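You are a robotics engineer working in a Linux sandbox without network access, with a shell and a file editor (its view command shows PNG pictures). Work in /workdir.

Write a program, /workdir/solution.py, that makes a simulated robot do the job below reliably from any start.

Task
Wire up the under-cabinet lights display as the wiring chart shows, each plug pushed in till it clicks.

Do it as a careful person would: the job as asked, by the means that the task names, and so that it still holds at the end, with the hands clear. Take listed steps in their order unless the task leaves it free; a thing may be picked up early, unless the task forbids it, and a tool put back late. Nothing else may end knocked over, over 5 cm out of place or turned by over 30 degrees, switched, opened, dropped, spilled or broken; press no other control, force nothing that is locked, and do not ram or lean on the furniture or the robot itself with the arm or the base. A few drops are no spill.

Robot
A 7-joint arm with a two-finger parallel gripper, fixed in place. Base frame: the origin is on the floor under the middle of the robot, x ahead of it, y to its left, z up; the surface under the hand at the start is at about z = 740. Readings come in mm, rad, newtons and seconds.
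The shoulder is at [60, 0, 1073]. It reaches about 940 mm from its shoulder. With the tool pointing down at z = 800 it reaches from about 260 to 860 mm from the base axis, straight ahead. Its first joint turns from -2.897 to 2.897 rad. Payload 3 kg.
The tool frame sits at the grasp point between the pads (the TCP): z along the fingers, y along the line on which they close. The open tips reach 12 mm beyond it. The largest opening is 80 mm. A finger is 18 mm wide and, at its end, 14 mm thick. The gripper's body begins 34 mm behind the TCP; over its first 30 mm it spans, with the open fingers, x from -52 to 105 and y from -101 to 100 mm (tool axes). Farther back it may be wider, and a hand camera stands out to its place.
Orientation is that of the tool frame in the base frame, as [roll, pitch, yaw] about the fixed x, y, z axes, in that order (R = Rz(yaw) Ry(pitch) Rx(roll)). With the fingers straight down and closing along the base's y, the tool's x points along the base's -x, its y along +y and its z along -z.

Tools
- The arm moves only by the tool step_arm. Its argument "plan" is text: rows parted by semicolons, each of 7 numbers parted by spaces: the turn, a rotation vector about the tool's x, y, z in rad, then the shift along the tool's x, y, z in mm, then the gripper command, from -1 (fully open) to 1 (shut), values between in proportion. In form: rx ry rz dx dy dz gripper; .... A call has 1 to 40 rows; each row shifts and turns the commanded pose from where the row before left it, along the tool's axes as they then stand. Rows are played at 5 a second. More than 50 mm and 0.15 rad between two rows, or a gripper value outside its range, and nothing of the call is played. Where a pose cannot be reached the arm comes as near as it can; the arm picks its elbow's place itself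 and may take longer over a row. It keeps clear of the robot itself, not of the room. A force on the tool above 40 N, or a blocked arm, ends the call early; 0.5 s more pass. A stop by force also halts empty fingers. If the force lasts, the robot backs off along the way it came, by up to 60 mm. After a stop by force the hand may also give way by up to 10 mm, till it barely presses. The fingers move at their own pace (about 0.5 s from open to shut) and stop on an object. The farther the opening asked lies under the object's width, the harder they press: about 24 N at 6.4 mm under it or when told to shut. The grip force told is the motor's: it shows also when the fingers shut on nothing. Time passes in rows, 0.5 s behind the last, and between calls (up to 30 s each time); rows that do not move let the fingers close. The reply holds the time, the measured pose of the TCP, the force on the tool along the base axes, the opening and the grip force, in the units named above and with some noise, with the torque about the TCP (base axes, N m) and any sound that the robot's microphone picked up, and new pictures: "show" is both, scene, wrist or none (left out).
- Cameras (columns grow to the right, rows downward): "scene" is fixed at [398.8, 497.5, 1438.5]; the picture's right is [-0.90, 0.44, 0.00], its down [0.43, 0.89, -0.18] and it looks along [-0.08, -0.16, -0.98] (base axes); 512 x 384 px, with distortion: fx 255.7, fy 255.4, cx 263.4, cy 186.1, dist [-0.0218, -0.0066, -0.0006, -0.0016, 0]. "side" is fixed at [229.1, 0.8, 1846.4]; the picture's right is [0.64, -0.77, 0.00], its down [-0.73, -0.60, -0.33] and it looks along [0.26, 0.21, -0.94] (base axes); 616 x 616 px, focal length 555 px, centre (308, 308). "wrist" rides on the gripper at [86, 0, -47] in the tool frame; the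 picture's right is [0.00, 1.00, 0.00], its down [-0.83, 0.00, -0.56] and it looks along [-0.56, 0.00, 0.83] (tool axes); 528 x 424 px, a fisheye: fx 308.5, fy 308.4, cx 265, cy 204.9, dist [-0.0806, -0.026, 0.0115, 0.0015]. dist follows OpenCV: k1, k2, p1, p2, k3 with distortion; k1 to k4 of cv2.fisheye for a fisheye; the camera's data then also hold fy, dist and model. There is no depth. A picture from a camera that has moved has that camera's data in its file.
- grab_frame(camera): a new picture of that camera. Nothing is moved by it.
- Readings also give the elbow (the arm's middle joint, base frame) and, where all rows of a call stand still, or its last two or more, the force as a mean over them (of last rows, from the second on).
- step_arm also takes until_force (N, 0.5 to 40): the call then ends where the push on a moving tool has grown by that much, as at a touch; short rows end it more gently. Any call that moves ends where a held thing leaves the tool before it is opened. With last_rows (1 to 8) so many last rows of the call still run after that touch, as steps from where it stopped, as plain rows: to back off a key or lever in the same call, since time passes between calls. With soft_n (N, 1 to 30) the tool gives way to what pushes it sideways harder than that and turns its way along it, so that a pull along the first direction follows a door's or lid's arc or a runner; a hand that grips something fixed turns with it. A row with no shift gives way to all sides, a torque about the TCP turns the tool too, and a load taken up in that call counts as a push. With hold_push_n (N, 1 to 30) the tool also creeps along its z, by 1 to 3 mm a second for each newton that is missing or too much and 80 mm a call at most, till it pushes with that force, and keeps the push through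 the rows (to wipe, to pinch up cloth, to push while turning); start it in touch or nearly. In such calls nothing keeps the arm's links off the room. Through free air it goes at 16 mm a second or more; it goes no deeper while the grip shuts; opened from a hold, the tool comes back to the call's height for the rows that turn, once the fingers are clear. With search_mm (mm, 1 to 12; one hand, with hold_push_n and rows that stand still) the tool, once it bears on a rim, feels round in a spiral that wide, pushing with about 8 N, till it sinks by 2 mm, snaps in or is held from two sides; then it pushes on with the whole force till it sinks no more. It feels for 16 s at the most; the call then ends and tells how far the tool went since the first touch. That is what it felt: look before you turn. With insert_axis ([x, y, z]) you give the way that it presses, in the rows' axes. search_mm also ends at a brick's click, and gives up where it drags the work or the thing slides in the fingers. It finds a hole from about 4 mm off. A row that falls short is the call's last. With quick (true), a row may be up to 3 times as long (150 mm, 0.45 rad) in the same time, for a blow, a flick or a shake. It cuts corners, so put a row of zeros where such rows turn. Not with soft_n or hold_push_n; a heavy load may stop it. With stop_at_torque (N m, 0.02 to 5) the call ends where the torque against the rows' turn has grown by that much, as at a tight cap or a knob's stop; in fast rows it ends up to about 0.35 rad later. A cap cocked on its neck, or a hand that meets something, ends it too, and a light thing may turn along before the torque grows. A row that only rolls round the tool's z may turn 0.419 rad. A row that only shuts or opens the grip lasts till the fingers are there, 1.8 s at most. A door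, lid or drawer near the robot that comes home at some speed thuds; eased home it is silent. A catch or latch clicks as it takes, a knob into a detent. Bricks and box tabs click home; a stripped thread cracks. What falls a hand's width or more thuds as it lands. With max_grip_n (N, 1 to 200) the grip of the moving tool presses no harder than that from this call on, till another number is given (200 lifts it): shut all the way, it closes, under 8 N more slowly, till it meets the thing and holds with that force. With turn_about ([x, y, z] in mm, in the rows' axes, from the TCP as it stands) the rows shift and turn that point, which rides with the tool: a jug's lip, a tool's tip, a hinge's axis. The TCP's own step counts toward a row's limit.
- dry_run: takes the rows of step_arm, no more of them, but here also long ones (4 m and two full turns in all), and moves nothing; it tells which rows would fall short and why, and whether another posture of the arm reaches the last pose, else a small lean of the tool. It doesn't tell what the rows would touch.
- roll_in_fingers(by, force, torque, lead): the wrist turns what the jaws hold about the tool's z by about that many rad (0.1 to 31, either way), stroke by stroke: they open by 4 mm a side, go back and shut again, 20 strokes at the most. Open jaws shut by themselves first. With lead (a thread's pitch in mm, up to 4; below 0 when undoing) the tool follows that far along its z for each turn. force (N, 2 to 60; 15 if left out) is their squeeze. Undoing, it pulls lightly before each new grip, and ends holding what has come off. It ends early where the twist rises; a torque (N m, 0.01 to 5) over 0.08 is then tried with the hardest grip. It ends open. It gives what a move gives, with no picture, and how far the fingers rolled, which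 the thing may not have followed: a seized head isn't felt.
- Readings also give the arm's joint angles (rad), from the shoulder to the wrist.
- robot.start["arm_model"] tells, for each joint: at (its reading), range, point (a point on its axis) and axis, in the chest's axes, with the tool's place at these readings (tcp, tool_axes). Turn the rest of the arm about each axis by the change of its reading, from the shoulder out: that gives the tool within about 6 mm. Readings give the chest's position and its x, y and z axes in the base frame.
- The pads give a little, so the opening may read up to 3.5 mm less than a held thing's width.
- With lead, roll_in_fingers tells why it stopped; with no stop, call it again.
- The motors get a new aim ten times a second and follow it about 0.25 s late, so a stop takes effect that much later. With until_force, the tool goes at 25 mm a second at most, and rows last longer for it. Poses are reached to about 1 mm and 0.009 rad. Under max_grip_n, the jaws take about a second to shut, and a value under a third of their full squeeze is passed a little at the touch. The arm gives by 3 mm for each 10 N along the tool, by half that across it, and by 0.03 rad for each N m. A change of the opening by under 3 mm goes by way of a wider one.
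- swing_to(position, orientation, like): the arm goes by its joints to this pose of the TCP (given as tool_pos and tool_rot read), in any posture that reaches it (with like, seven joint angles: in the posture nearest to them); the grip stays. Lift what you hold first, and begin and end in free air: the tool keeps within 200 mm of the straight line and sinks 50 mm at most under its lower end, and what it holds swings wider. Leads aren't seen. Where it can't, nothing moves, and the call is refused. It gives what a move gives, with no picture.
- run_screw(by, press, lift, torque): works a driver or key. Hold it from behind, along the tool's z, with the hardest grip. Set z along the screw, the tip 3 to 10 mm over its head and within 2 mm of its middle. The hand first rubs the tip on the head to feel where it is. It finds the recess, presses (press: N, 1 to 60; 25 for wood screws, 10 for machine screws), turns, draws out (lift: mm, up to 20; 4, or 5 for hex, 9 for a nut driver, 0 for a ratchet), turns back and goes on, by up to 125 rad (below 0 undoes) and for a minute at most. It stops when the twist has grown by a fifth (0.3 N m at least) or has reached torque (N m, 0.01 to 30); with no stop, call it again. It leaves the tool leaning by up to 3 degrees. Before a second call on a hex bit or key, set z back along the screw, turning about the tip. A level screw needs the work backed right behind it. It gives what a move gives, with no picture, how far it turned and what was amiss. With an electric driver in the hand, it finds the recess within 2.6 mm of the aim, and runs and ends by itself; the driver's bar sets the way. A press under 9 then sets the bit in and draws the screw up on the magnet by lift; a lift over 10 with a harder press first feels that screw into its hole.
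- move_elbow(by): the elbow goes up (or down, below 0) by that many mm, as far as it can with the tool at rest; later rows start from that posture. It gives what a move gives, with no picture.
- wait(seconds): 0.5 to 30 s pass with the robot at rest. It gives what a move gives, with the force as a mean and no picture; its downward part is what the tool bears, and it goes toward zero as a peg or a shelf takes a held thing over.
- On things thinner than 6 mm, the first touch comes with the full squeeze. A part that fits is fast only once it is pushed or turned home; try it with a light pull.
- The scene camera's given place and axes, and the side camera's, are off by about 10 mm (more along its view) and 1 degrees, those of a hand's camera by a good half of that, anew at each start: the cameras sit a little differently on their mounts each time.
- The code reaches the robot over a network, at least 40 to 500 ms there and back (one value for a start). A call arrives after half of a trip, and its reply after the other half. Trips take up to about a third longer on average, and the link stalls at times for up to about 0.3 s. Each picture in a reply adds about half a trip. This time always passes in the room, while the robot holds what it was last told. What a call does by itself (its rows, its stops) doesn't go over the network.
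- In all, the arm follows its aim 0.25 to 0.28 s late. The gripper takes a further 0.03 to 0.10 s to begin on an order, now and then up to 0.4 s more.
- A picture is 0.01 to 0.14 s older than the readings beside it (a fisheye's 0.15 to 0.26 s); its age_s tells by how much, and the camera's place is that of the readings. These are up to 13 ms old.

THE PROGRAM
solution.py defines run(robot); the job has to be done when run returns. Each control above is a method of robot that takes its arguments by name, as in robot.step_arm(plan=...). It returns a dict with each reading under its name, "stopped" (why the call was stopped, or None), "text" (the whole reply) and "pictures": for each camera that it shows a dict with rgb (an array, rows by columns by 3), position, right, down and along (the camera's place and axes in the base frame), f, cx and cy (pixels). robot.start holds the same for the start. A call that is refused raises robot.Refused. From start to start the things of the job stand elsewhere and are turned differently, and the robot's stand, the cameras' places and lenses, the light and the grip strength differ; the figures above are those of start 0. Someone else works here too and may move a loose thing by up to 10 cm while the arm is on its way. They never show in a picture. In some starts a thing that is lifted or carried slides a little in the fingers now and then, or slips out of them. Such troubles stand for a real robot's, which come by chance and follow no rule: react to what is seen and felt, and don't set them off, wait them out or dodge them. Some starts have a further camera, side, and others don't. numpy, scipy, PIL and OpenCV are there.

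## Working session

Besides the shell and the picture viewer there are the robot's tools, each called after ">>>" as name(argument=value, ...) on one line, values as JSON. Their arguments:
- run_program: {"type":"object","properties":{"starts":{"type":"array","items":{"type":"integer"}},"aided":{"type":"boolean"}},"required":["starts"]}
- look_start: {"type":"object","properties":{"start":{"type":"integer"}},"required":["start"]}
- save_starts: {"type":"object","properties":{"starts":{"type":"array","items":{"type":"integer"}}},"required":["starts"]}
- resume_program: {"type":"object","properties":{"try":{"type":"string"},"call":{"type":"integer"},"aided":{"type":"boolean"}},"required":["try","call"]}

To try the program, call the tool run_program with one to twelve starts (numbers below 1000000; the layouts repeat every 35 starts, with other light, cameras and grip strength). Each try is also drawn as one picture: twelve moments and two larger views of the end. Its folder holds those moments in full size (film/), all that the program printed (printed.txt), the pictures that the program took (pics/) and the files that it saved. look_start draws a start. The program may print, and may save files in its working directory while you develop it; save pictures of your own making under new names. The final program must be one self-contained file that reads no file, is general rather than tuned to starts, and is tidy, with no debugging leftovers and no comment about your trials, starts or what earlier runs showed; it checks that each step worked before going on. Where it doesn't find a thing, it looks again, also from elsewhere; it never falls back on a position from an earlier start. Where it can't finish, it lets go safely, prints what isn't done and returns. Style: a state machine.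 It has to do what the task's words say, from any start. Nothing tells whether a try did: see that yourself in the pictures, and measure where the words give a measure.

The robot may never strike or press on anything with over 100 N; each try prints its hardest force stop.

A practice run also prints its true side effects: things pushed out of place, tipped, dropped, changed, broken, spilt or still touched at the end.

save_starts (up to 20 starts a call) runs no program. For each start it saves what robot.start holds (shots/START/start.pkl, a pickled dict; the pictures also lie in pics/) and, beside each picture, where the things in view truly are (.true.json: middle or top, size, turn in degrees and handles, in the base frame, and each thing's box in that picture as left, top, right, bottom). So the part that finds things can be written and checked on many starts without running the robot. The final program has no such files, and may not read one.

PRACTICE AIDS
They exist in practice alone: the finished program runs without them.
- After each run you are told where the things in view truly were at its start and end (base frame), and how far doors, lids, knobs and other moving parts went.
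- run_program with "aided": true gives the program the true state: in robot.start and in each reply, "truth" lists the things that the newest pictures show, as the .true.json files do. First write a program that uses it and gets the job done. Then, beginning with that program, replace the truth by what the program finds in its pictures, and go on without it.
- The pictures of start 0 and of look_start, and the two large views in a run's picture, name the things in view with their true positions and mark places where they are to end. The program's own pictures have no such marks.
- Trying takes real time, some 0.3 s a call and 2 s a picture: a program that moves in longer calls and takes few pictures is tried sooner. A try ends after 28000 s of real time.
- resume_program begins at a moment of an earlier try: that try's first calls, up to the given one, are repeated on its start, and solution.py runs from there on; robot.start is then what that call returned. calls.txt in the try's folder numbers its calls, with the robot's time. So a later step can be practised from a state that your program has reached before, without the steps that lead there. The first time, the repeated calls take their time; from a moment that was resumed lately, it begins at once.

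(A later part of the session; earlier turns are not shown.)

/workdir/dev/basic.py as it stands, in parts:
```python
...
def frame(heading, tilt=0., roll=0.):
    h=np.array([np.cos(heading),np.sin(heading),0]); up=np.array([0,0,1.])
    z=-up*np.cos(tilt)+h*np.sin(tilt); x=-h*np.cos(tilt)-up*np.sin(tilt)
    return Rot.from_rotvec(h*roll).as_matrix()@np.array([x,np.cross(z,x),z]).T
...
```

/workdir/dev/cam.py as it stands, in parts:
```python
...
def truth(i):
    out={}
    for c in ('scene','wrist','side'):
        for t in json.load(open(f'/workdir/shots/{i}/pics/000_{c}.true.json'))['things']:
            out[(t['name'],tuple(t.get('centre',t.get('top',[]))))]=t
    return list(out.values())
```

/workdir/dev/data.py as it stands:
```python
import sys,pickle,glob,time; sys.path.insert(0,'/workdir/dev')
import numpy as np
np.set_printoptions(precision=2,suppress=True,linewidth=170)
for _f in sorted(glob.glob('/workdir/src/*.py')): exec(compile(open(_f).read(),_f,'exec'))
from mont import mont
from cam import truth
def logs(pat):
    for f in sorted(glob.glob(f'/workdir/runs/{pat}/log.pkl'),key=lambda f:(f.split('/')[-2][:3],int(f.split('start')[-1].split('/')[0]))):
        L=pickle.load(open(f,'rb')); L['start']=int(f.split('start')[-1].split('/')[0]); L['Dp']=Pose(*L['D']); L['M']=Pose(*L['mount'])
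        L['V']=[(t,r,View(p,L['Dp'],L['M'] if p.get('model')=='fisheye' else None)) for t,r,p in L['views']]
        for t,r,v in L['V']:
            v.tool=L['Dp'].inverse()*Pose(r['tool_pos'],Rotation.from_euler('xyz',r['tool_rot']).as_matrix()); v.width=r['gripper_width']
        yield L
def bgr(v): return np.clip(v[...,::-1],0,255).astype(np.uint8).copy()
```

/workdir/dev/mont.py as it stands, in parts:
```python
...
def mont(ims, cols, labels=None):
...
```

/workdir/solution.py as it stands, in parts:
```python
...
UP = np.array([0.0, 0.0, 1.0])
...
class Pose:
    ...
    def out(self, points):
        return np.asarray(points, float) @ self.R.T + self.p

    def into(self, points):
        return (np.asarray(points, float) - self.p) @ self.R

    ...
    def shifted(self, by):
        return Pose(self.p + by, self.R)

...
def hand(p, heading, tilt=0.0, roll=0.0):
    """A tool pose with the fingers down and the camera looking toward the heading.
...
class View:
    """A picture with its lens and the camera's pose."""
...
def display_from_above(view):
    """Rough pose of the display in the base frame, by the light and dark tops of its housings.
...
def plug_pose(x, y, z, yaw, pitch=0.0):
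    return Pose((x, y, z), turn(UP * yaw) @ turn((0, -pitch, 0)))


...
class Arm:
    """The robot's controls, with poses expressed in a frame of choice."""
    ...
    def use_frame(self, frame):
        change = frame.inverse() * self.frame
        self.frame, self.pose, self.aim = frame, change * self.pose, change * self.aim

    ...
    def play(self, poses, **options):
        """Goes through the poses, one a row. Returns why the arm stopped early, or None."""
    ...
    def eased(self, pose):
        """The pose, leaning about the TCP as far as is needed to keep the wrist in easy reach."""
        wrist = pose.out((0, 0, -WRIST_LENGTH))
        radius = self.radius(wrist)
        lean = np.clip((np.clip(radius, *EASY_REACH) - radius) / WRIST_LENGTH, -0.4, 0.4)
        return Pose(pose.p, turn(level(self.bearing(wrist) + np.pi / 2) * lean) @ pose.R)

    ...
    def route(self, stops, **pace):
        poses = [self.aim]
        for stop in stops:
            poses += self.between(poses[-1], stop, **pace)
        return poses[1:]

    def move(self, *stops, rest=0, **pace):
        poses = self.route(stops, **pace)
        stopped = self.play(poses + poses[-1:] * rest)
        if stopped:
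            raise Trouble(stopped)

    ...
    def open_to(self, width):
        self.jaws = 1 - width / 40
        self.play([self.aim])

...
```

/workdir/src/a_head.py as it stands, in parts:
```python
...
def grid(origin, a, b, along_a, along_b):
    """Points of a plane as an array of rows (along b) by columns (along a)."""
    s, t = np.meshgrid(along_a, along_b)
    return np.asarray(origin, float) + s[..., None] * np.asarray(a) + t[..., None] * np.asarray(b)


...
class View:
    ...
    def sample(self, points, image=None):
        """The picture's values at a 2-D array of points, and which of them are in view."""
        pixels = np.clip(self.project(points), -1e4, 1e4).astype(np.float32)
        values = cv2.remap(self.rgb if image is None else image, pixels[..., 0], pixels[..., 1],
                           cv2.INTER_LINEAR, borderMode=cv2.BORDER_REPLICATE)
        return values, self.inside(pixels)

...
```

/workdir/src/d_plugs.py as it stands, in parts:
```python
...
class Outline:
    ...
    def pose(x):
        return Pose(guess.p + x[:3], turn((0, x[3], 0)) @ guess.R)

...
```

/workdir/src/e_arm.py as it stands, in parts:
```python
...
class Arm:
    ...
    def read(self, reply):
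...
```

View /workdir/runs/007_start19/film.png

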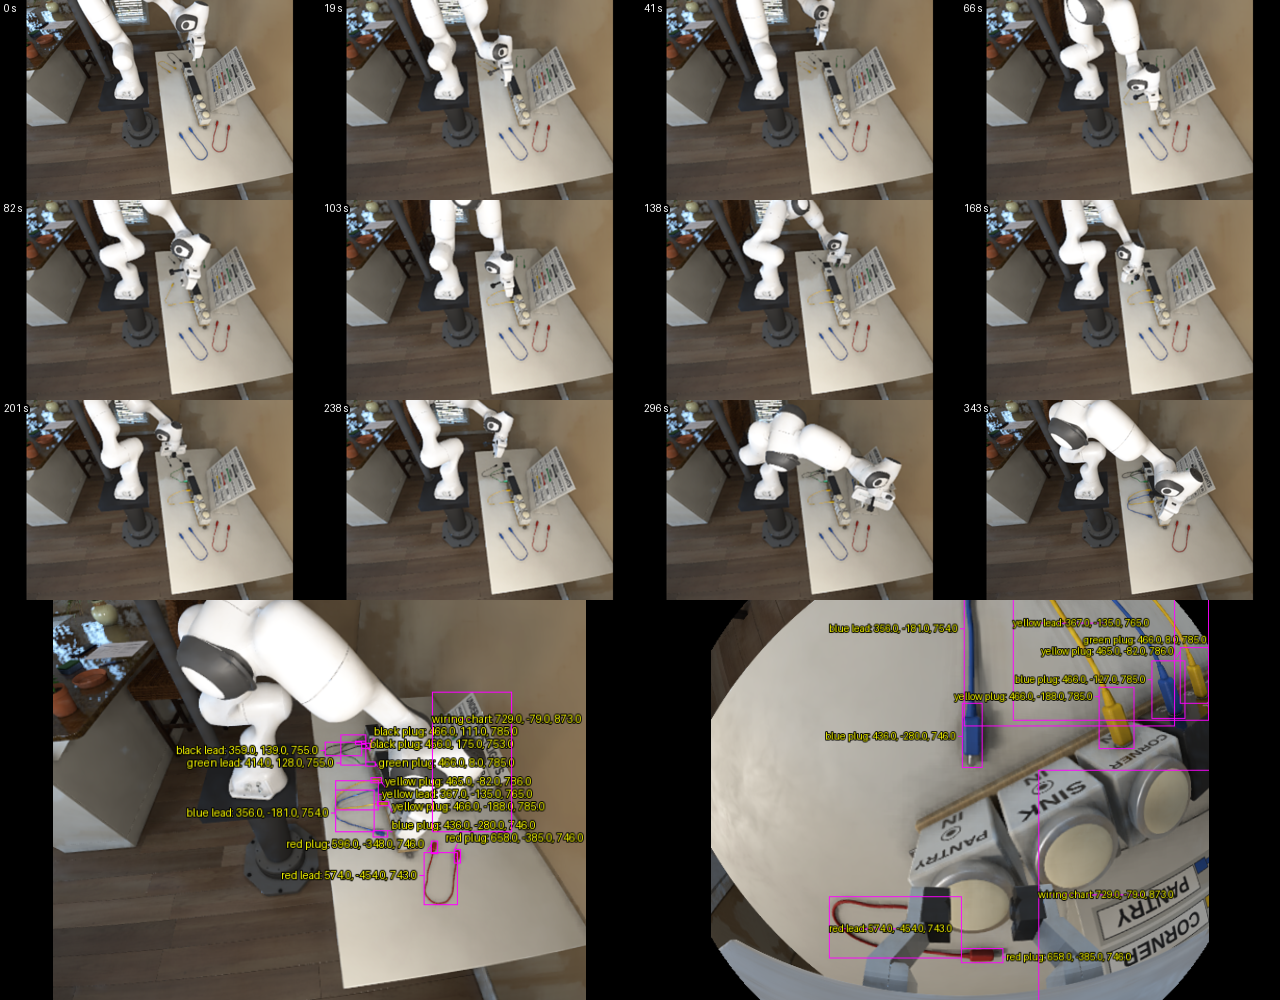

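```bash
cd /workdir && cat dev/mont.py dev/cam.py && python -c "
exec(open('dev/data.py').read())
for L in logs('007_start19'):
    ims=[bgr(v.rgb) for t,r,v in L['V'] if t in('held','front')][:12]
    print([t for t,r,v in L['V']])
    cv2.imwrite('v/a.png',mont(ims,4,[t for t,r,v in L['V'] if t in('held','front')][:12]))
"
```

```text
import cv2, numpy as np, sys
def mont(ims, cols, labels=None):
    h=max(i.shape[0] for i in ims); w=max(i.shape[1] for i in ims)
    rows=(len(ims)+cols-1)//cols
    M=np.zeros((rows*h,cols*w,3),np.uint8)
    for k,i in enumerate(ims):
        if i.ndim==2: i=cv2.cvtColor(i,cv2.COLOR_GRAY2BGR)
        M[(k//cols)*h:(k//cols)*h+i.shape[0],(k%cols)*w:(k%cols)*w+i.shape[1]]=i
        if labels is not None: cv2.putText(M,str(labels[k]),((k%cols)*w+3,(k//cols)*h+16),0,0.55,(255,0,255),2)
    return M
import numpy as np, cv2, json, pickle
class Cam:
    def __init__(s, d):
        s.p=np.array(d['position'],float); s.R=np.array([d['right'],d['down'],d['along']],float).T
        u,_,vt=np.linalg.svd(s.R); s.R=u@vt
        s.f=d['f']; s.fy=d.get('fy',d['f']); s.c=np.array([d['cx'],d['cy']]); s.model=d.get('model'); s.dist=np.array(d.get('dist',[0]*5),float)
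        s.K=np.array([[s.f,0,s.c[0]],[0,s.fy,s.c[1]],[0,0,1.]]); s.rgb=d.get('rgb')
    def proj(s,P):
        q=(np.asarray(P,float)-s.p)@s.R
        if s.model=='fisheye':
            r=np.hypot(q[...,0],q[...,1])+1e-12; t=np.arctan2(r,q[...,2]); k=s.dist; t2=t*t
            td=t*(1+t2*(k[0]+t2*(k[1]+t2*(k[2]+t2*k[3]))))
            x=q[...,0]*td/r;y=q[...,1]*td/r
        else:
            a=q[...,0]/q[...,2];b=q[...,1]/q[...,2];r2=a*a+b*b;k=s.dist
            g=1+r2*(k[0]+r2*(k[1]+r2*k[4]))
            x=a*g+2*k[2]*a*b+k[3]*(r2+2*a*a); y=b*g+k[2]*(r2+2*b*b)+2*k[3]*a*b
        return np.stack([x*s.f+s.c[0],y*s.fy+s.c[1]],-1)
    def ray(s,uv):
        uv=np.asarray(uv,float).reshape(-1,1,2)
        n=(cv2.fisheye.undistortPoints(uv,s.K,s.dist) if s.model=='fisheye' else cv2.undistortPoints(uv,s.K,s.dist)).reshape(-1,2)
        d=np.c_[n,np.ones(len(n))]@s.R.T
        return d/np.linalg.norm(d,axis=1)[:,None]
    def hit(s,uv,z):
        d=s.ray(uv); return s.p+d*((z-s.p[2])/d[:,2])[:,None]
def load(path):
    d=json.load(open(path+'.json')); d['rgb']=cv2.imread(path+'.png')[...,::-1].copy(); return d
def truth(i):
    out={}
    for c in ('scene','wrist','side'):
        for t in json.load(open(f'/workdir/shots/{i}/pics/000_{c}.true.json'))['things']:
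            out[(t['name'],tuple(t.get('centre',t.get('top',[]))))]=t
    return list(out.values())
['over', 'cal', 'cal', 'cal', 'cal', 'cal', 'cal', 'cal', 'cal', 'cal', 'chart', 'survey', 'above', 'pre', 'held', 'front', 'after', 'above', 'pre', 'held', 'front', 'after', 'survey', 'above', 'pre', 'held', 'front', 'after', 'above', 'survey', 'above', 'pre', 'held', 'front', 'after', 'above', 'pre', 'held', 'front', 'after', 'survey', 'above', 'survey', 'above', 'pre', 'held', 'front', 'after', 'above']
```

View /workdir/v/a.png

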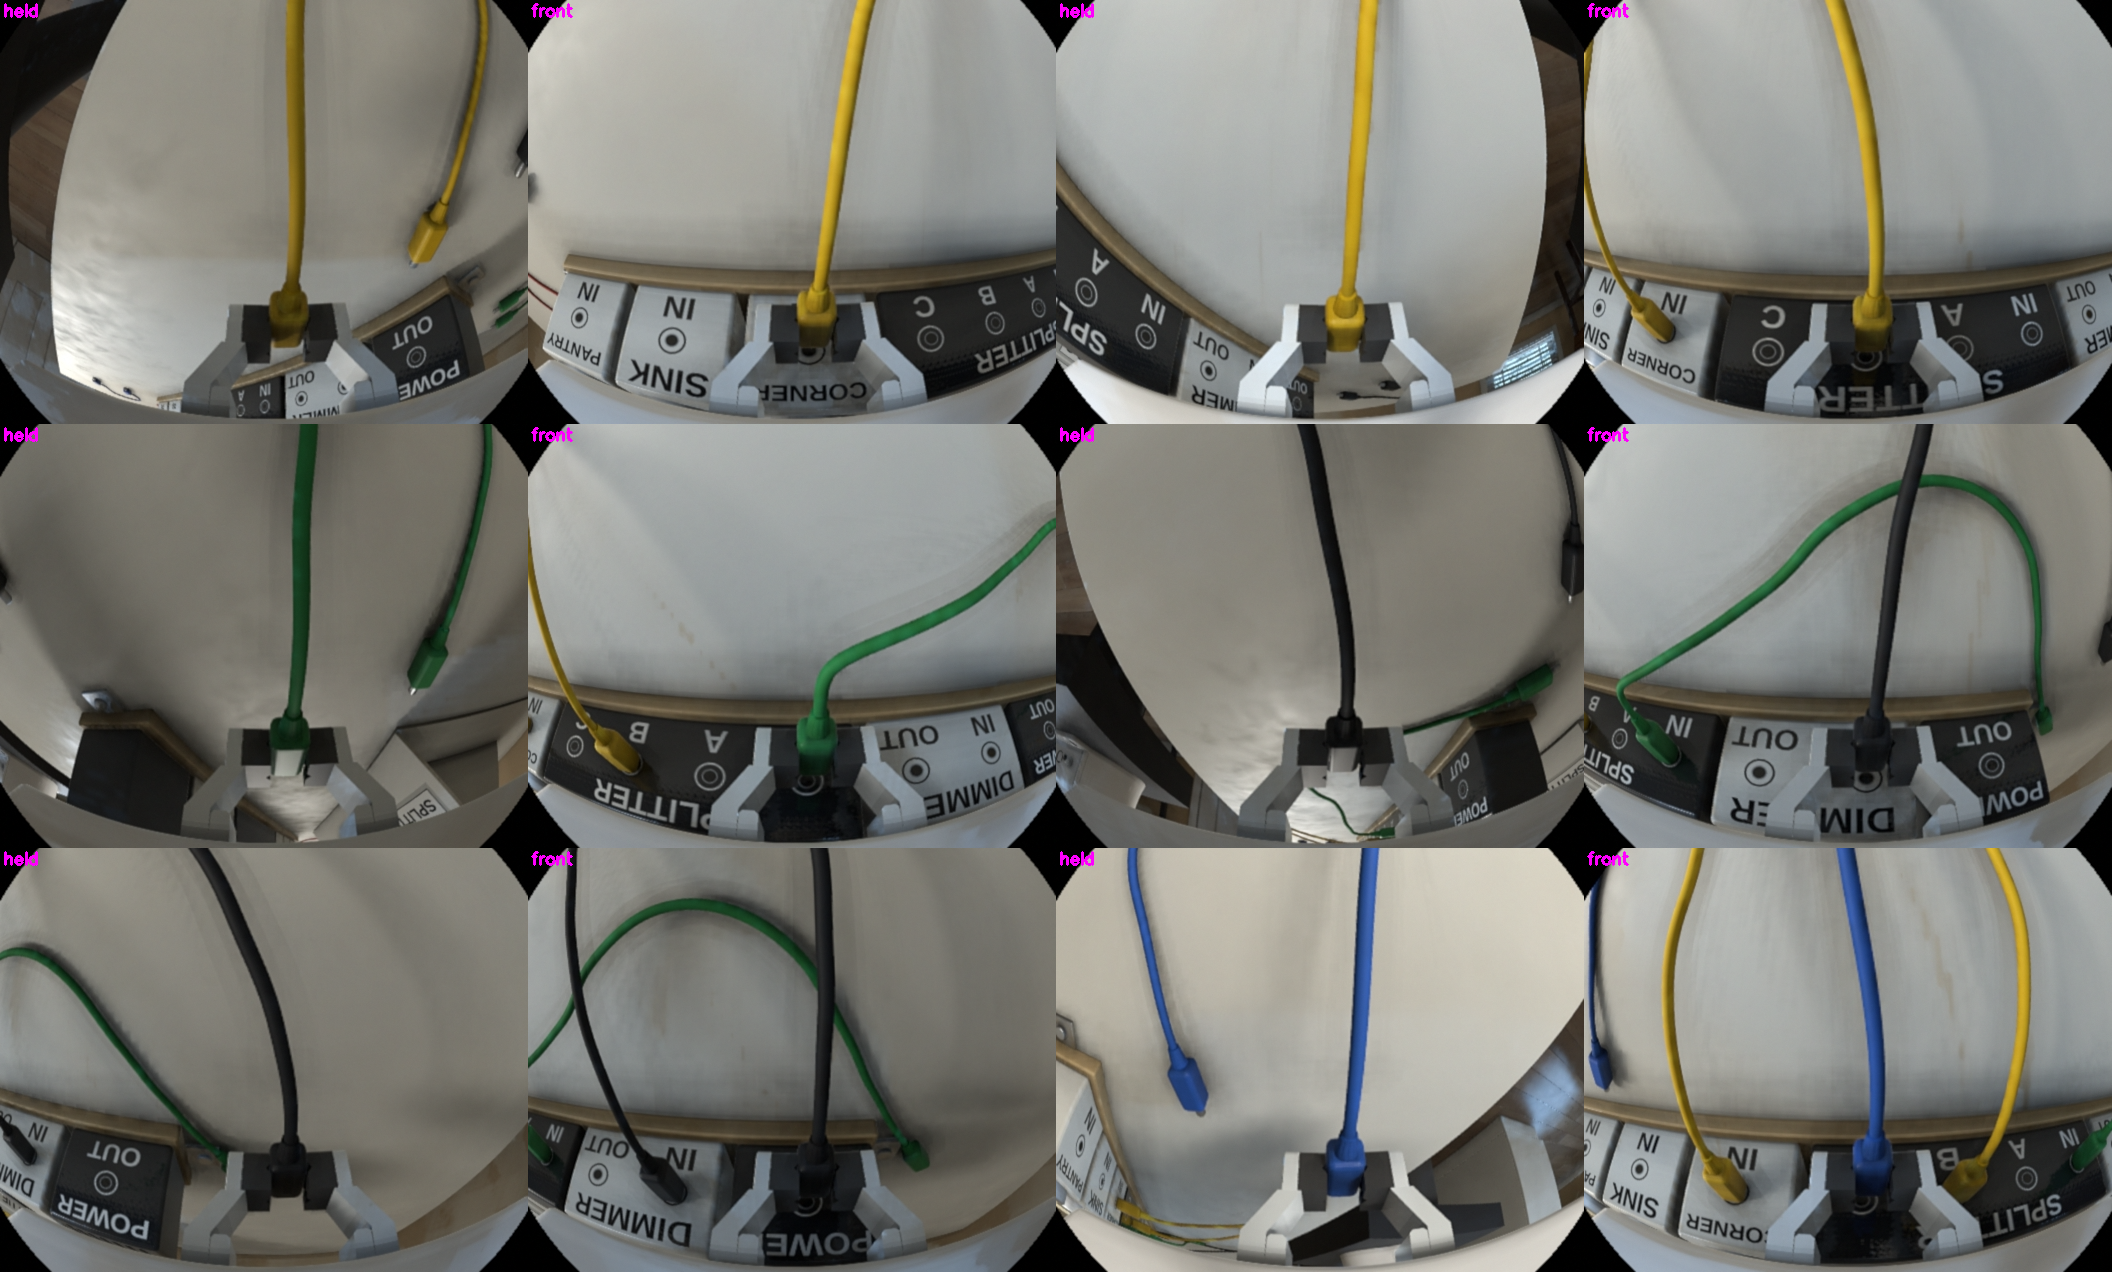

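```bash
cd /workdir && cat dev/exp_collect.py && python -c "
exec(open('dev/data.py').read())
ims=[];lab=[]
for L in logs('006*'):
    tags=[t for t,r,v in L['V']]
    vs=[v for t,r,v in L['V'] if v.fisheye and v.pose.p[0]<60 and v.pose.p[2]>200]
    v=min(vs,key=lambda v:np.linalg.norm(v.pose.p[:2]-(-130,-80)))
    im,seen=v.sample(grid((0,0,5),(1,0,0),(0,1,0),np.arange(-360,140,1.0),np.arange(260,-240,-1.0)))
    ims.append(bgr(im*seen[...,None])); lab.append(L['start'])
print(tags)
cv2.imwrite('v/a.png',mont(ims,4,lab))
"
```

```text
def run(robot):
    import pickle,time
    np.set_printoptions(precision=2,suppress=True,linewidth=160)
    arm=Arm(robot); log={'views':[]}
    def look(tag):
        v=arm.look(); log['views'].append((tag,arm.reply,v.picture)); return v
    F=np.pi/2
    s,D=display_from_above(View(robot.start['pictures']['scene']))
    arm.move(D*hand((245,-40,250),F,-0.15),rest=1)
    s2,D=display_from_above(look('over'))
    sight=[]
    for k,(p,y,ti,ro) in enumerate([((250,-80,135),0,.15,0),((250,-60,130),0,0.1,.4),((150,-70,120),-.6,.1,0),((150,-70,120),.6,.1,0),((250,-60,130),0,0.1,-.4),((370,-70,120),.6,.1,0),((370,-70,120),-.6,.1,0),((430,-50,85),0,0.2,0),((250,-70,70),0,-0.2,0)]):
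        arm.move(D*hand(p,F+y,ti,ro),rest=3)
        v=look('cal')
        if k==0:
            s3,D2=display_from_front(v,D); print('front',s,s2,s3,(D.inverse()*D2).out((245,0,0)),np.degrees(D2.yaw-D.yaw)); D=D2
        for j in range(10):
            q=spot_socket(v,D,j,10)
            if q is not None: sight.append((v,j,v.project(q)))
        D,arm.mount,e=fit_display_and_mount(sight,D)
    print(len(sight),e,D.p,np.degrees(D.yaw),arm.mount.p,np.degrees(Rotation.from_matrix(arm.mount.R).as_rotvec()))
    arm.use_frame(D); log['D']=(D.p,D.R); log['mount']=(arm.mount.p,arm.mount.R)
    arm.move(hand((245,-60,150),F,0),hand((245,30,260),F,0.3),rest=2); look('chart')
    for p in [(-130,130,230),(-130,-80,230),(245,-80,230),(620,-100,230),(620,50,230)]:
        arm.move(hand((arm.aim.p[0],-30,230),F,-.2),hand((p[0],-30,230),F,-.2),hand(p,F,-0.2),rest=2); look('survey'); print(arm.pose.p,arm.reply['joint angles'])
    pickle.dump(log,open('log.pkl','wb'))
['over', 'cal', 'cal', 'cal', 'cal', 'cal', 'cal', 'cal', 'cal', 'cal', 'chart', 'survey', 'survey', 'survey', 'survey', 'survey']
```

View /workdir/v/a.png

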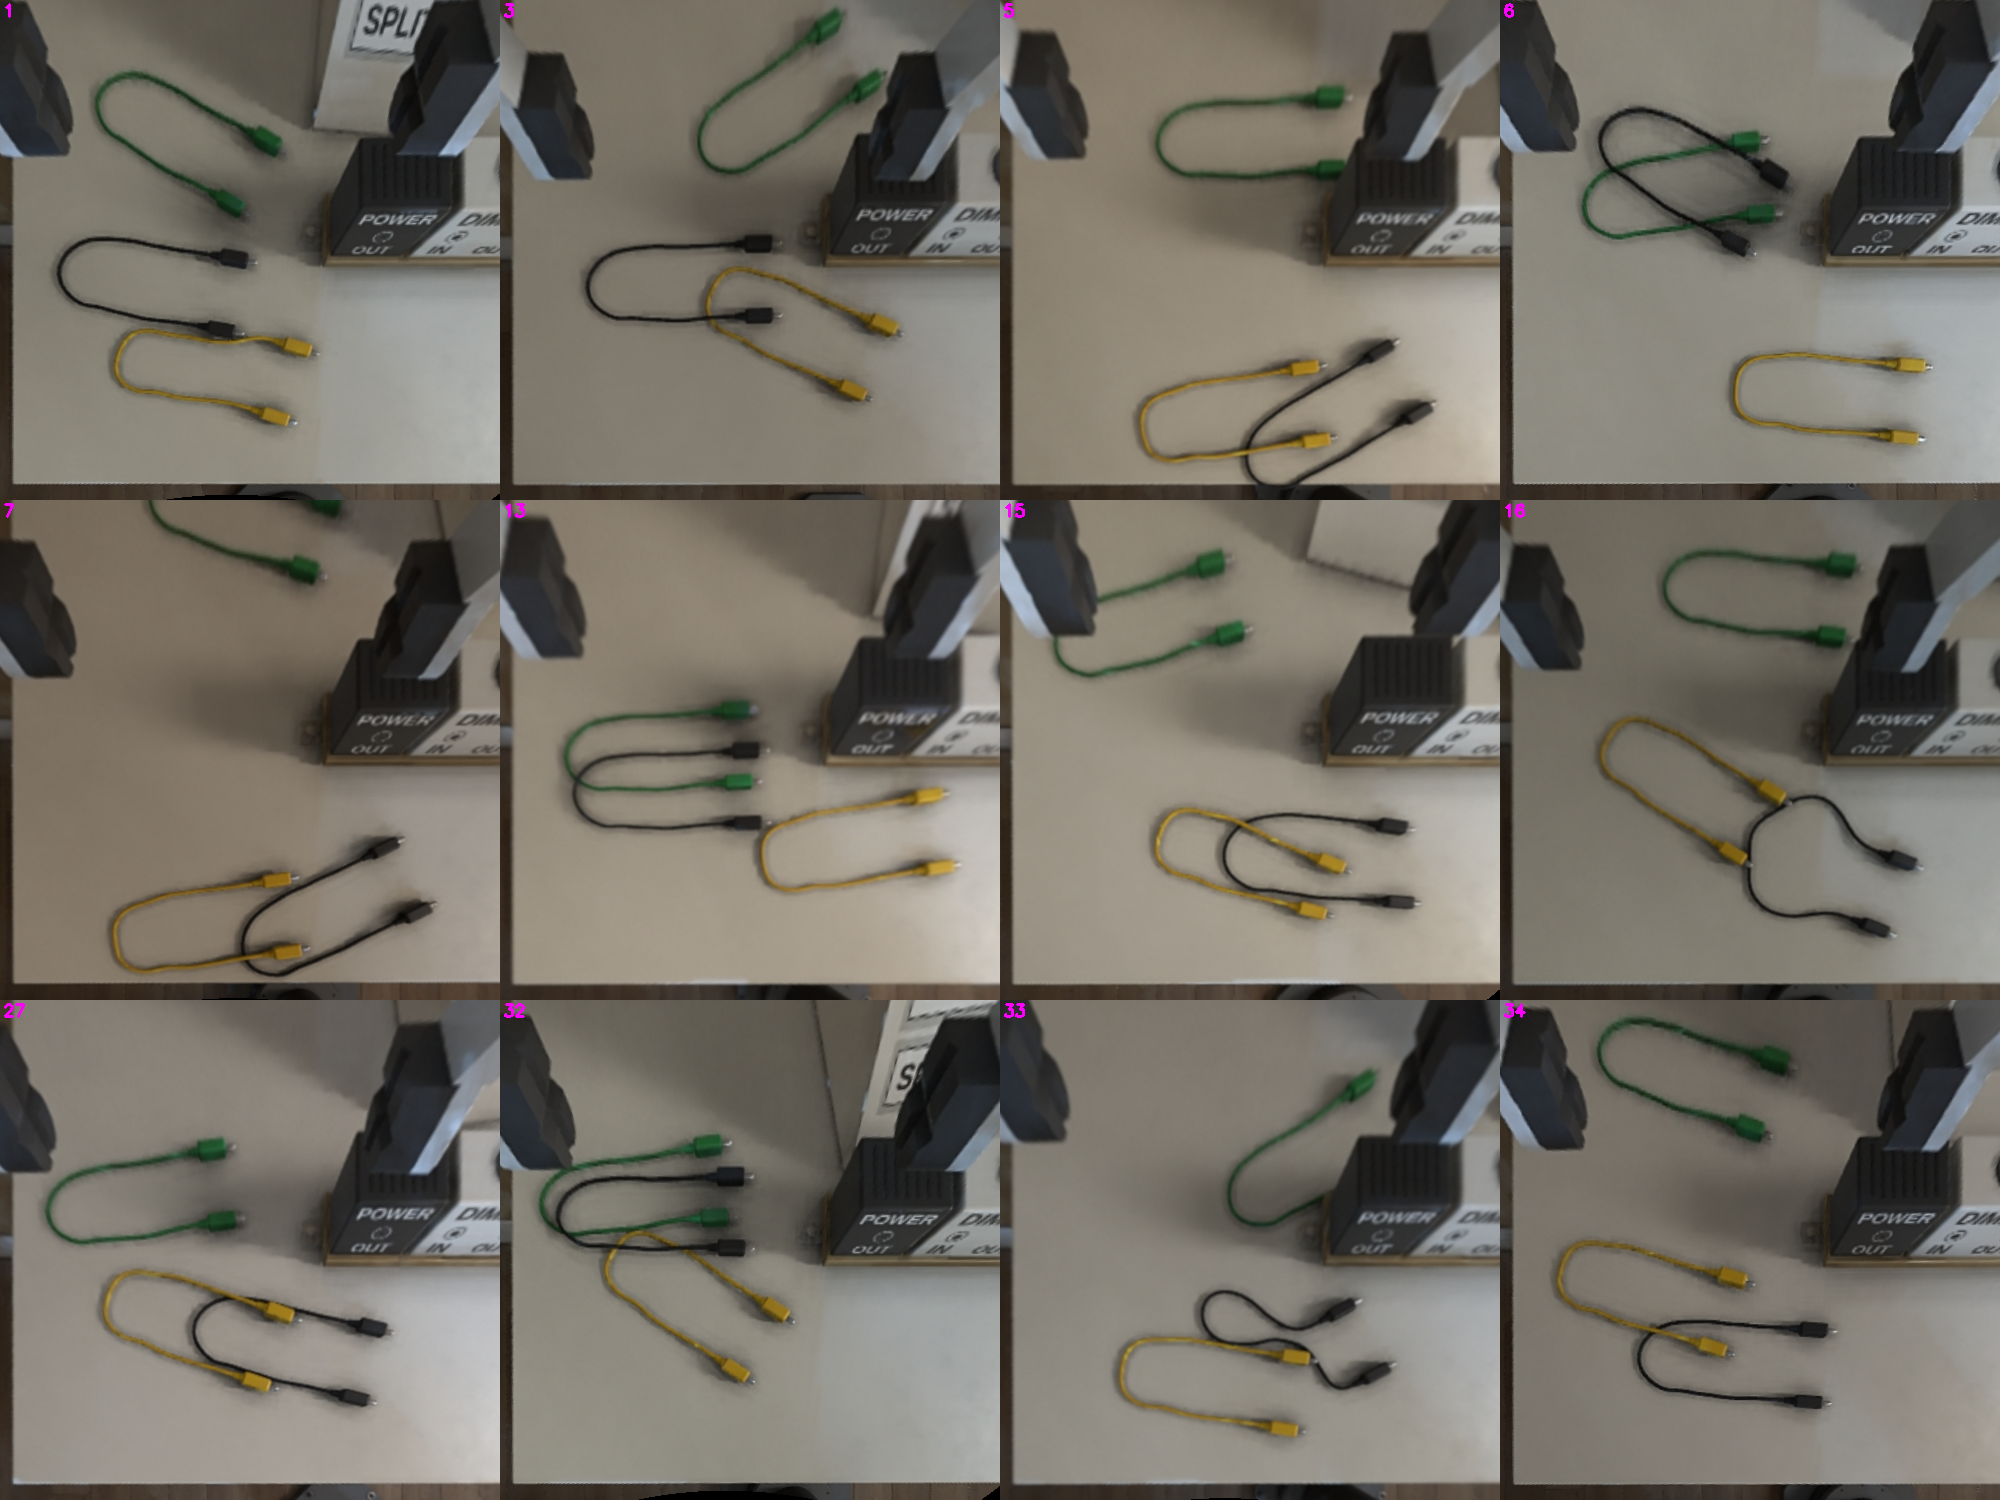

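```bash
cd /workdir && python -c "
exec(open('dev/data.py').read())
for t in truth(19): print(t)
"; cat runs/007_start19/calls.txt | cut -c1-150 | head -20
```

```text
{'name': 'black lead', 'centre': [425.0, 419.0, 743.0], 'corners': [[426.0, 481.0, 742.0], [385.0, 472.0, 742.0], [419.0, 330.0, 746.0], [487.0, 355.0, 746.0]], 'top_z': 746.0, 'box': [100, 266, 164, 288]}
{'name': 'black plug', 'centre': [494.0, 334.0, 746.0], 'size': [13.0, 13.0, 48.0], 'yaw': -160.0, 'tilt': 90, 'foot_top_z': [740.0, 753.0], 'box': [164, 272, 181, 280]}
{'name': 'black plug', 'centre': [426.0, 310.0, 746.0], 'size': [13.0, 13.0, 48.0], 'yaw': -160.0, 'tilt': 90, 'foot_top_z': [740.0, 753.0], 'box': [144, 285, 162, 294]}
{'name': 'green lead', 'centre': [690.0, 329.0, 743.0], 'corners': [[684.0, 393.0, 742.0], [634.0, 260.0, 746.0], [703.0, 241.0, 746.0], [727.0, 379.0, 742.0]], 'top_z': 746.0, 'box': [219, 241, 264, 266]}
{'name': 'green plug', 'centre': [697.0, 220.0, 746.0], 'size': [13.0, 13.0, 48.0], 'yaw': 164.0, 'tilt': 90, 'foot_top_z': [740.0, 753.0], 'box': [263, 258, 274, 268]}
{'name': 'green plug', 'centre': [628.0, 239.0, 746.0], 'size': [13.0, 13.0, 48.0], 'yaw': 164.0, 'tilt': 90, 'foot_top_z': [740.0, 753.0], 'box': [237, 265, 247, 275]}
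{'name': 'red lead', 'centre': [574.0, -454.0, 743.0], 'corners': [[585.0, -366.0, 746.0], [520.0, -490.0, 742.0], [567.0, -513.0, 742.0], [647.0, -403.0, 746.0]], 'top_z': 746.0, 'box': [450, 386, 527, 456]}
{'name': 'red plug', 'centre': [596.0, -348.0, 746.0], 'size': [13.0, 13.0, 48.0], 'yaw': -31.0, 'tilt': 90, 'foot_top_z': [740.0, 753.0], 'box': [438, 377, 452, 395]}
{'name': 'red plug', 'centre': [658.0, -385.0, 746.0], 'size': [13.0, 13.0, 48.0], 'yaw': -31.0, 'tilt': 90, 'foot_top_z': [740.0, 753.0], 'box': [474, 370, 490, 388]}
{'name': 'yellow lead', 'centre': [330.0, 288.0, 743.0], 'corners': [[314.0, 349.0, 742.0], [274.0, 318.0, 742.0], [349.0, 201.0, 746.0], [407.0, 244.0, 746.0]], 'top_z': 746.0, 'box': [88, 301, 162, 323]}
{'name': 'yellow plug', 'centre': [420.0, 226.0, 746.0], 'size': [13.0, 13.0, 48.0], 'yaw': -144.0, 'tilt': 90, 'foot_top_z': [740.0, 753.0], 'box': [162, 300, 183, 308]}
{'name': 'yellow plug', 'centre': [362.0, 184.0, 746.0], 'size': [13.0, 13.0, 48.0], 'yaw': -144.0, 'tilt': 90, 'foot_top_z': [740.0, 753.0], 'box': [149, 318, 172, 326]}
{'name': 'blue lead', 'centre': [428.0, -479.0, 743.0], 'corners': [[426.0, -391.0, 746.0], [361.0, -421.0, 746.0], [423.0, -539.0, 742.0], [477.0, -515.0, 742.0]], 'top_z': 746.0, 'box': [400, 449, 507, 512]}
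{'name': 'blue plug', 'centre': [351.0, -401.0, 746.0], 'size': [13.0, 13.0, 48.0], 'yaw': 25.0, 'tilt': 90, 'foot_top_z': [740.0, 753.0], 'box': [368, 474, 401, 489]}
{'name': 'blue plug', 'centre': [417.0, -371.0, 746.0], 'size': [13.0, 13.0, 48.0], 'yaw': 25.0, 'tilt': 90, 'foot_top_z': [740.0, 753.0], 'box': [379, 439, 410, 453]}
{'name': 'wiring chart', 'centre': [729.0, -79.0, 873.0], 'size': [420.0, 193.0, 265.0], 'yaw': -104.0, 'tilt': 0, 'foot_top_z': [740.0, 1005.0], 'box': [286, 157, 482, 360]}
1 2.6 s step_arm
2 2.9 s grab_frame
3 5.4 s step_arm
4 5.7 s grab_frame
5 8.4 s step_arm
6 8.7 s grab_frame
7 11.7 s step_arm
8 12.0 s grab_frame
9 15.4 s step_arm
10 15.7 s grab_frame
11 18.8 s step_arm
12 19.0 s grab_frame
13 22.1 s step_arm
14 22.4 s grab_frame
15 25.9 s step_arm
16 26.3 s grab_frame
17 28.9 s step_arm
18 29.2 s grab_frame
19 31.9 s step_arm
20 32.2 s grab_frame
```

```bash
cd /workdir && cat > dev/exp3.py <<'EOF'

F=np.pi/2; TILT=0.12
def run(robot):
    np.set_printoptions(precision=1,suppress=True,linewidth=160)
    arm=Arm(robot); tr=list(robot.start['truth'])
    s,D=display_from_above(View(robot.start['pictures']['scene']))
    arm.move(arm.eased(D*hand((245,-40,250),F,-0.15)),rest=1)
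    arm.use_frame(D)
    def look(c='wrist'):
        r=robot.grab_frame(camera=c); tr[:]=r['truth']
    def true(c): return [plug_pose(*arm.frame.into(t['centre']),np.radians(t['yaw']+90)-arm.frame.yaw,np.radians(t['tilt']-90)) for t in tr if t['name']==c+' plug']
    def fmt(p): return f'{p.p} {np.degrees(p.yaw):.0f} {np.degrees(np.arcsin(p.R[2,0])):.0f}'
    def rep(tag,c):
        look('side' if 'side' in robot.start['pictures'] else 'scene'); print(tag,arm.width,arm.force,[fmt(p) for p in true(c)],[(arm.frame.into(t['centre']),t['top_z']) for t in tr if t['name']==c+' lead'],arm.sounds)
    red=min(true('red'),key=lambda p:p.p[1])
    plug=max(true('blue'),key=lambda p:p.p[1]); rep('start','blue')
    arm.jaws=1-24/40
    G=hand((*plug.out((-2,0,0))[:2],14.2),plug.yaw,TILT)
    arm.move(G.shifted(UP*130),G.shifted(UP*14)); arm.play(arm.route([G],step=3),until_force=4); arm.open_to(0)
    for h in (50,100,150,200,250,300,340):
        arm.move(G.shifted(UP*h),step=12,rest=3); rep(h,'blue'); look()
    for h in (250,150,50,2):
        arm.move(G.shifted(UP*h),step=12,rest=3); rep(h,'blue')
    look()
    arm.open_to(20); arm.move(G.shifted(UP*130))
    G=hand((*red.out((-85,0,0))[:2],13.0),red.yaw,0)
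    arm.move(G.shifted(UP*130),G.shifted(UP*14)); print(arm.play(arm.route([G.shifted(-UP*4)],step=2),until_force=3),arm.pose.p); arm.open_to(0); look(); rep('pinch','red')
    arm.move(G.shifted(UP*12),G.shifted((90,-30,12)),step=12); rep('drag','red')
    arm.move(hand(arm.aim.p,red.yaw+.6,0),swing=.08); rep('turn','red'); look()
    arm.open_to(20); arm.move(arm.aim.shifted(UP*130),rest=1);  rep('end','red'); look()
EOF
cat src/*.py dev/exp3.py > solution.py
```

```text
(no output)
```

>>> run_program(starts=[19], aided=true)

```text
start 19: the program crashed; ended at 9 s after 3 calls; force stops 1, the hardest at 49 N; side effects: none; picture: runs/008_start19/film.png
truly, at the start (base frame, mm): black lead middle [425.0, 419.0, 743.0]; black plug middle [494.0, 334.0, 746.0], turned -160.0 degrees; black plug middle [426.0, 310.0, 746.0], turned -160.0 degrees; green lead middle [690.0, 329.0, 743.0]; green plug middle [697.0, 220.0, 746.0], turned 164.0 degrees; green plug middle [628.0, 239.0, 746.0], turned 164.0 degrees; red lead middle [574.0, -454.0, 743.0]; red plug middle [596.0, -348.0, 746.0], turned -31.0 degrees; red plug middle [658.0, -385.0, 746.0], turned -31.0 degrees; yellow lead middle [330.0, 288.0, 743.0]; yellow plug middle [420.0, 226.0, 746.0], turned -144.0 degrees; yellow plug middle [362.0, 184.0, 746.0], turned -144.0 degrees; blue lead middle [428.0, -479.0, 743.0]; blue plug middle [351.0, -401.0, 746.0], turned 25.0 degrees; blue plug middle [417.0, -371.0, 746.0], turned 25.0 degrees; wiring chart middle [729.0, -79.0, 873.0], turned -104.0 degrees
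truly, at the end (base frame, mm): black lead middle [425.0, 419.0, 743.0]; black plug middle [494.0, 334.0, 746.0], turned -160.0 degrees; black plug middle [426.0, 310.0, 746.0], turned -160.0 degrees; green lead middle [690.0, 329.0, 743.0]; green plug middle [697.0, 220.0, 746.0], turned 164.0 degrees; green plug middle [628.0, 239.0, 746.0], turned 164.0 degrees; red lead middle [574.0, -454.0, 743.0]; red plug middle [596.0, -348.0, 746.0], turned -31.0 degrees; red plug middle [658.0, -385.0, 746.0], turned -31.0 degrees; yellow lead middle [330.0, 288.0, 743.0]; yellow plug middle [420.0, 226.0, 746.0], turned -144.0 degrees; yellow plug middle [362.0, 184.0, 746.0], turned -144.0 degrees; blue lead middle [428.0, -479.0, 743.0]; blue plug middle [351.0, -401.0, 746.0], turned 25.0 degrees; blue plug middle [417.0, -371.0, 746.0], turned 25.0 degrees; wiring chart middle [729.0, -79.0, 873.0], turned -104.0 degrees
start 80.0 [0.1 0.  0.1] ['[ 574.7 -129.6    6. ] -153 0', '[542.4 -64.7   6. ] -153 0'] [(array([650. , -49.9,   3. ]), 746.0)] []
Traceback (most recent call last):
  File "solution.py", line 740, in run
    arm.move(G.shifted(UP*130),G.shifted(UP*14)); arm.play(arm.route([G],step=3),until_force=4); arm.open_to(0)
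    ~~~~~~~~^^^^^^^^^^^^^^^^^^^^^^^^^^^^^^^^^^^^
  File "solution.py", line 703, in move
    raise Trouble(stopped)
<run_path>.Trouble: stopped in row 22: the force on the tool passed its limit at 49 N (the readings are from after the stop); the commanded pose is now the measured one
```

```bash
cd /workdir && sed -i "s/plug=max(true('blue')/plug=min(true('blue')/" dev/exp3.py && cat src/*.py dev/exp3.py > solution.py
```

```text
(no output)
```

>>> run_program(starts=[19], aided=true)

```text
start 19: the program ran to its end; ended at 70 s after 51 calls; force stops 0; side effects: none; picture: runs/009_start19/film.png
truly, at the start (base frame, mm): black lead middle [425.0, 419.0, 743.0]; black plug middle [494.0, 334.0, 746.0], turned -160.0 degrees; black plug middle [426.0, 310.0, 746.0], turned -160.0 degrees; green lead middle [690.0, 329.0, 743.0]; green plug middle [697.0, 220.0, 746.0], turned 164.0 degrees; green plug middle [628.0, 239.0, 746.0], turned 164.0 degrees; red lead middle [574.0, -454.0, 743.0]; red plug middle [596.0, -348.0, 746.0], turned -31.0 degrees; red plug middle [658.0, -385.0, 746.0], turned -31.0 degrees; yellow lead middle [330.0, 288.0, 743.0]; yellow plug middle [420.0, 226.0, 746.0], turned -144.0 degrees; yellow plug middle [362.0, 184.0, 746.0], turned -144.0 degrees; blue lead middle [428.0, -479.0, 743.0]; blue plug middle [351.0, -401.0, 746.0], turned 25.0 degrees; blue plug middle [417.0, -371.0, 746.0], turned 25.0 degrees; wiring chart middle [729.0, -79.0, 873.0], turned -104.0 degrees
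truly, at the end (base frame, mm): black lead middle [425.0, 419.0, 743.0]; black plug middle [494.0, 334.0, 746.0], turned -160.0 degrees; black plug middle [426.0, 310.0, 746.0], turned -160.0 degrees; green lead middle [690.0, 329.0, 743.0]; green plug middle [697.0, 220.0, 746.0], turned 164.0 degrees; green plug middle [628.0, 239.0, 746.0], turned 164.0 degrees; red lead middle [555.0, -535.0, 743.0]; red plug middle [524.0, -426.0, 746.0], turned -5.0 degrees; red plug middle [618.0, -442.0, 746.0], turned -15.0 degrees; yellow lead middle [330.0, 288.0, 743.0]; yellow plug middle [420.0, 226.0, 746.0], turned -144.0 degrees; yellow plug middle [362.0, 184.0, 746.0], turned -144.0 degrees; blue lead middle [412.0, -490.0, 743.0]; blue plug middle [350.0, -400.0, 747.0], turned 19.0 degrees; blue plug middle [418.0, -382.0, 746.0], turned 13.0 degrees
start 80.0 [0.2 0.1 0.1] ['[ 574.7 -129.6    6. ] -153 0', '[542.4 -64.7   6. ] -153 0'] [(array([650. , -49.9,   3. ]), 746.0)] []
50 12.2 [0.  0.  0.1] ['[ 574.7 -129.6   56. ] -153 0', '[542.4 -64.7   6. ] -153 0'] [(array([649.1, -53.9,  18. ]), 796.0)] []
100 12.2 [ 0.2 -0.2  0.1] ['[ 575.7 -129.5  106. ] -153 0', '[539.3 -59.8   9. ] -160 0'] [(array([650.5, -63.9,  40. ]), 846.0)] []
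150 12.2 [-0.1  0.  -0.2] ['[ 573.7 -129.6  156. ] -153 0', '[537.1 -53.8   6. ] 160 0'] [(array([648.9, -76.9,  66. ]), 896.0)] []
200 12.2 [-0.1 -0.3 -0.2] ['[ 574.7 -129.6  206. ] -153 0', '[535.1 -54.9  10. ] 94 -15'] [(array([643. , -78.2, 103. ]), 946.0)] []
250 12.2 [-0.2  0.3  0.2] ['[ 573.7 -129.6  256. ] -153 0', '[533.1 -56.   13. ] 97 -29'] [(array([632.1, -82.5, 137. ]), 996.0)] []
300 12.2 [ 0.1 -0.4  0.1] ['[ 575.7 -129.5  305. ] -153 0', '[611.4 -63.3  21. ] 65 -59'] [(array([656.6, -94.7, 182. ]), 1045.0)] []
340 12.2 [ 0.  -0.1  0. ] ['[ 574.7 -128.6  346. ] -153 0', '[631.  -78.6  24. ] 41 -81'] [(array([ 641.8, -101.2,  206. ]), 1086.0)] []
250 12.2 [ 0.3 -0.1 -0.1] ['[ 573.7 -129.6  256. ] -153 0', '[643.  -78.2  17. ] 62 -43'] [(array([ 684.9, -104.7,  159. ]), 995.0)] []
150 12.2 [ 0.1  0.2 -0.4] ['[ 573.7 -129.6  155. ] -153 0', '[637.6 -68.3   9. ] 107 -12'] [(array([697.3, -86.3,  96. ]), 895.0)] []
50 12.2 [-0.  -0.1 -0.1] ['[ 573.7 -129.6   56. ] -153 0', '[553.4 -63.3   6. ] -166 0'] [(array([659.6, -68.6,  17. ]), 796.0)] []
2 12.2 [-0.  -0.  -0.1] ['[ 573.7 -129.6    9. ] -153 0', '[553.4 -63.3   6. ] -166 0'] [(array([660.5, -64.5,   3. ]), 748.0)] []
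stopped in row 9: the force on the tool changed by as much as was asked; the commanded pose now lies on the row's line, as far along as the tool got [586.7  72.   12.4]
pinch 2.3 [-0.3 -0.1 -0.3] ['[513.2 113.4   6. ] 151 0', '[548.  176.7   6. ] 151 0'] [(array([619.9,  95.1,   3. ]), 746.0)] []
drag 2.3 [-0.2 -0.2 -0.5] ['[600.5  78.5   9. ] 156 -9', '[605.4 138.7   6. ] 157 0'] [(array([697.8,  69.8,   7. ]), 755.0)] []
turn 2.3 [-0.2 -0.1  0.3] ['[592.7  44.2   9. ] 176 -9', '[606.4 138.7   6. ] 166 0'] [(array([701.5,  80. ,   8. ]), 755.0)] []
end 19.5 [-0.6 -0.3 -0.4] ['[593.7  44.2   6. ] 177 0', '[606.4 138.7   6. ] 167 0'] [(array([701.5,  79. ,   3. ]), 746.0)] []
```

```bash
cd /workdir && python -c "
import sys; sys.path.insert(0,'dev')
from mont import *
import glob
f=sorted(glob.glob('runs/009_start19/film/*.png')); print(cv2.imread(f[0]).shape)
ims=[cv2.imread(x) for x in f]; h,w=ims[0].shape[:2]
cv2.imwrite('v/a.png',mont([cv2.resize(i[int(h*.3):,int(w*.5):],None,fx=1.5,fy=1.5) for i in ims],4,[x.split('/')[-1] for x in f]))"
```

```text
(400, 640, 3)
```

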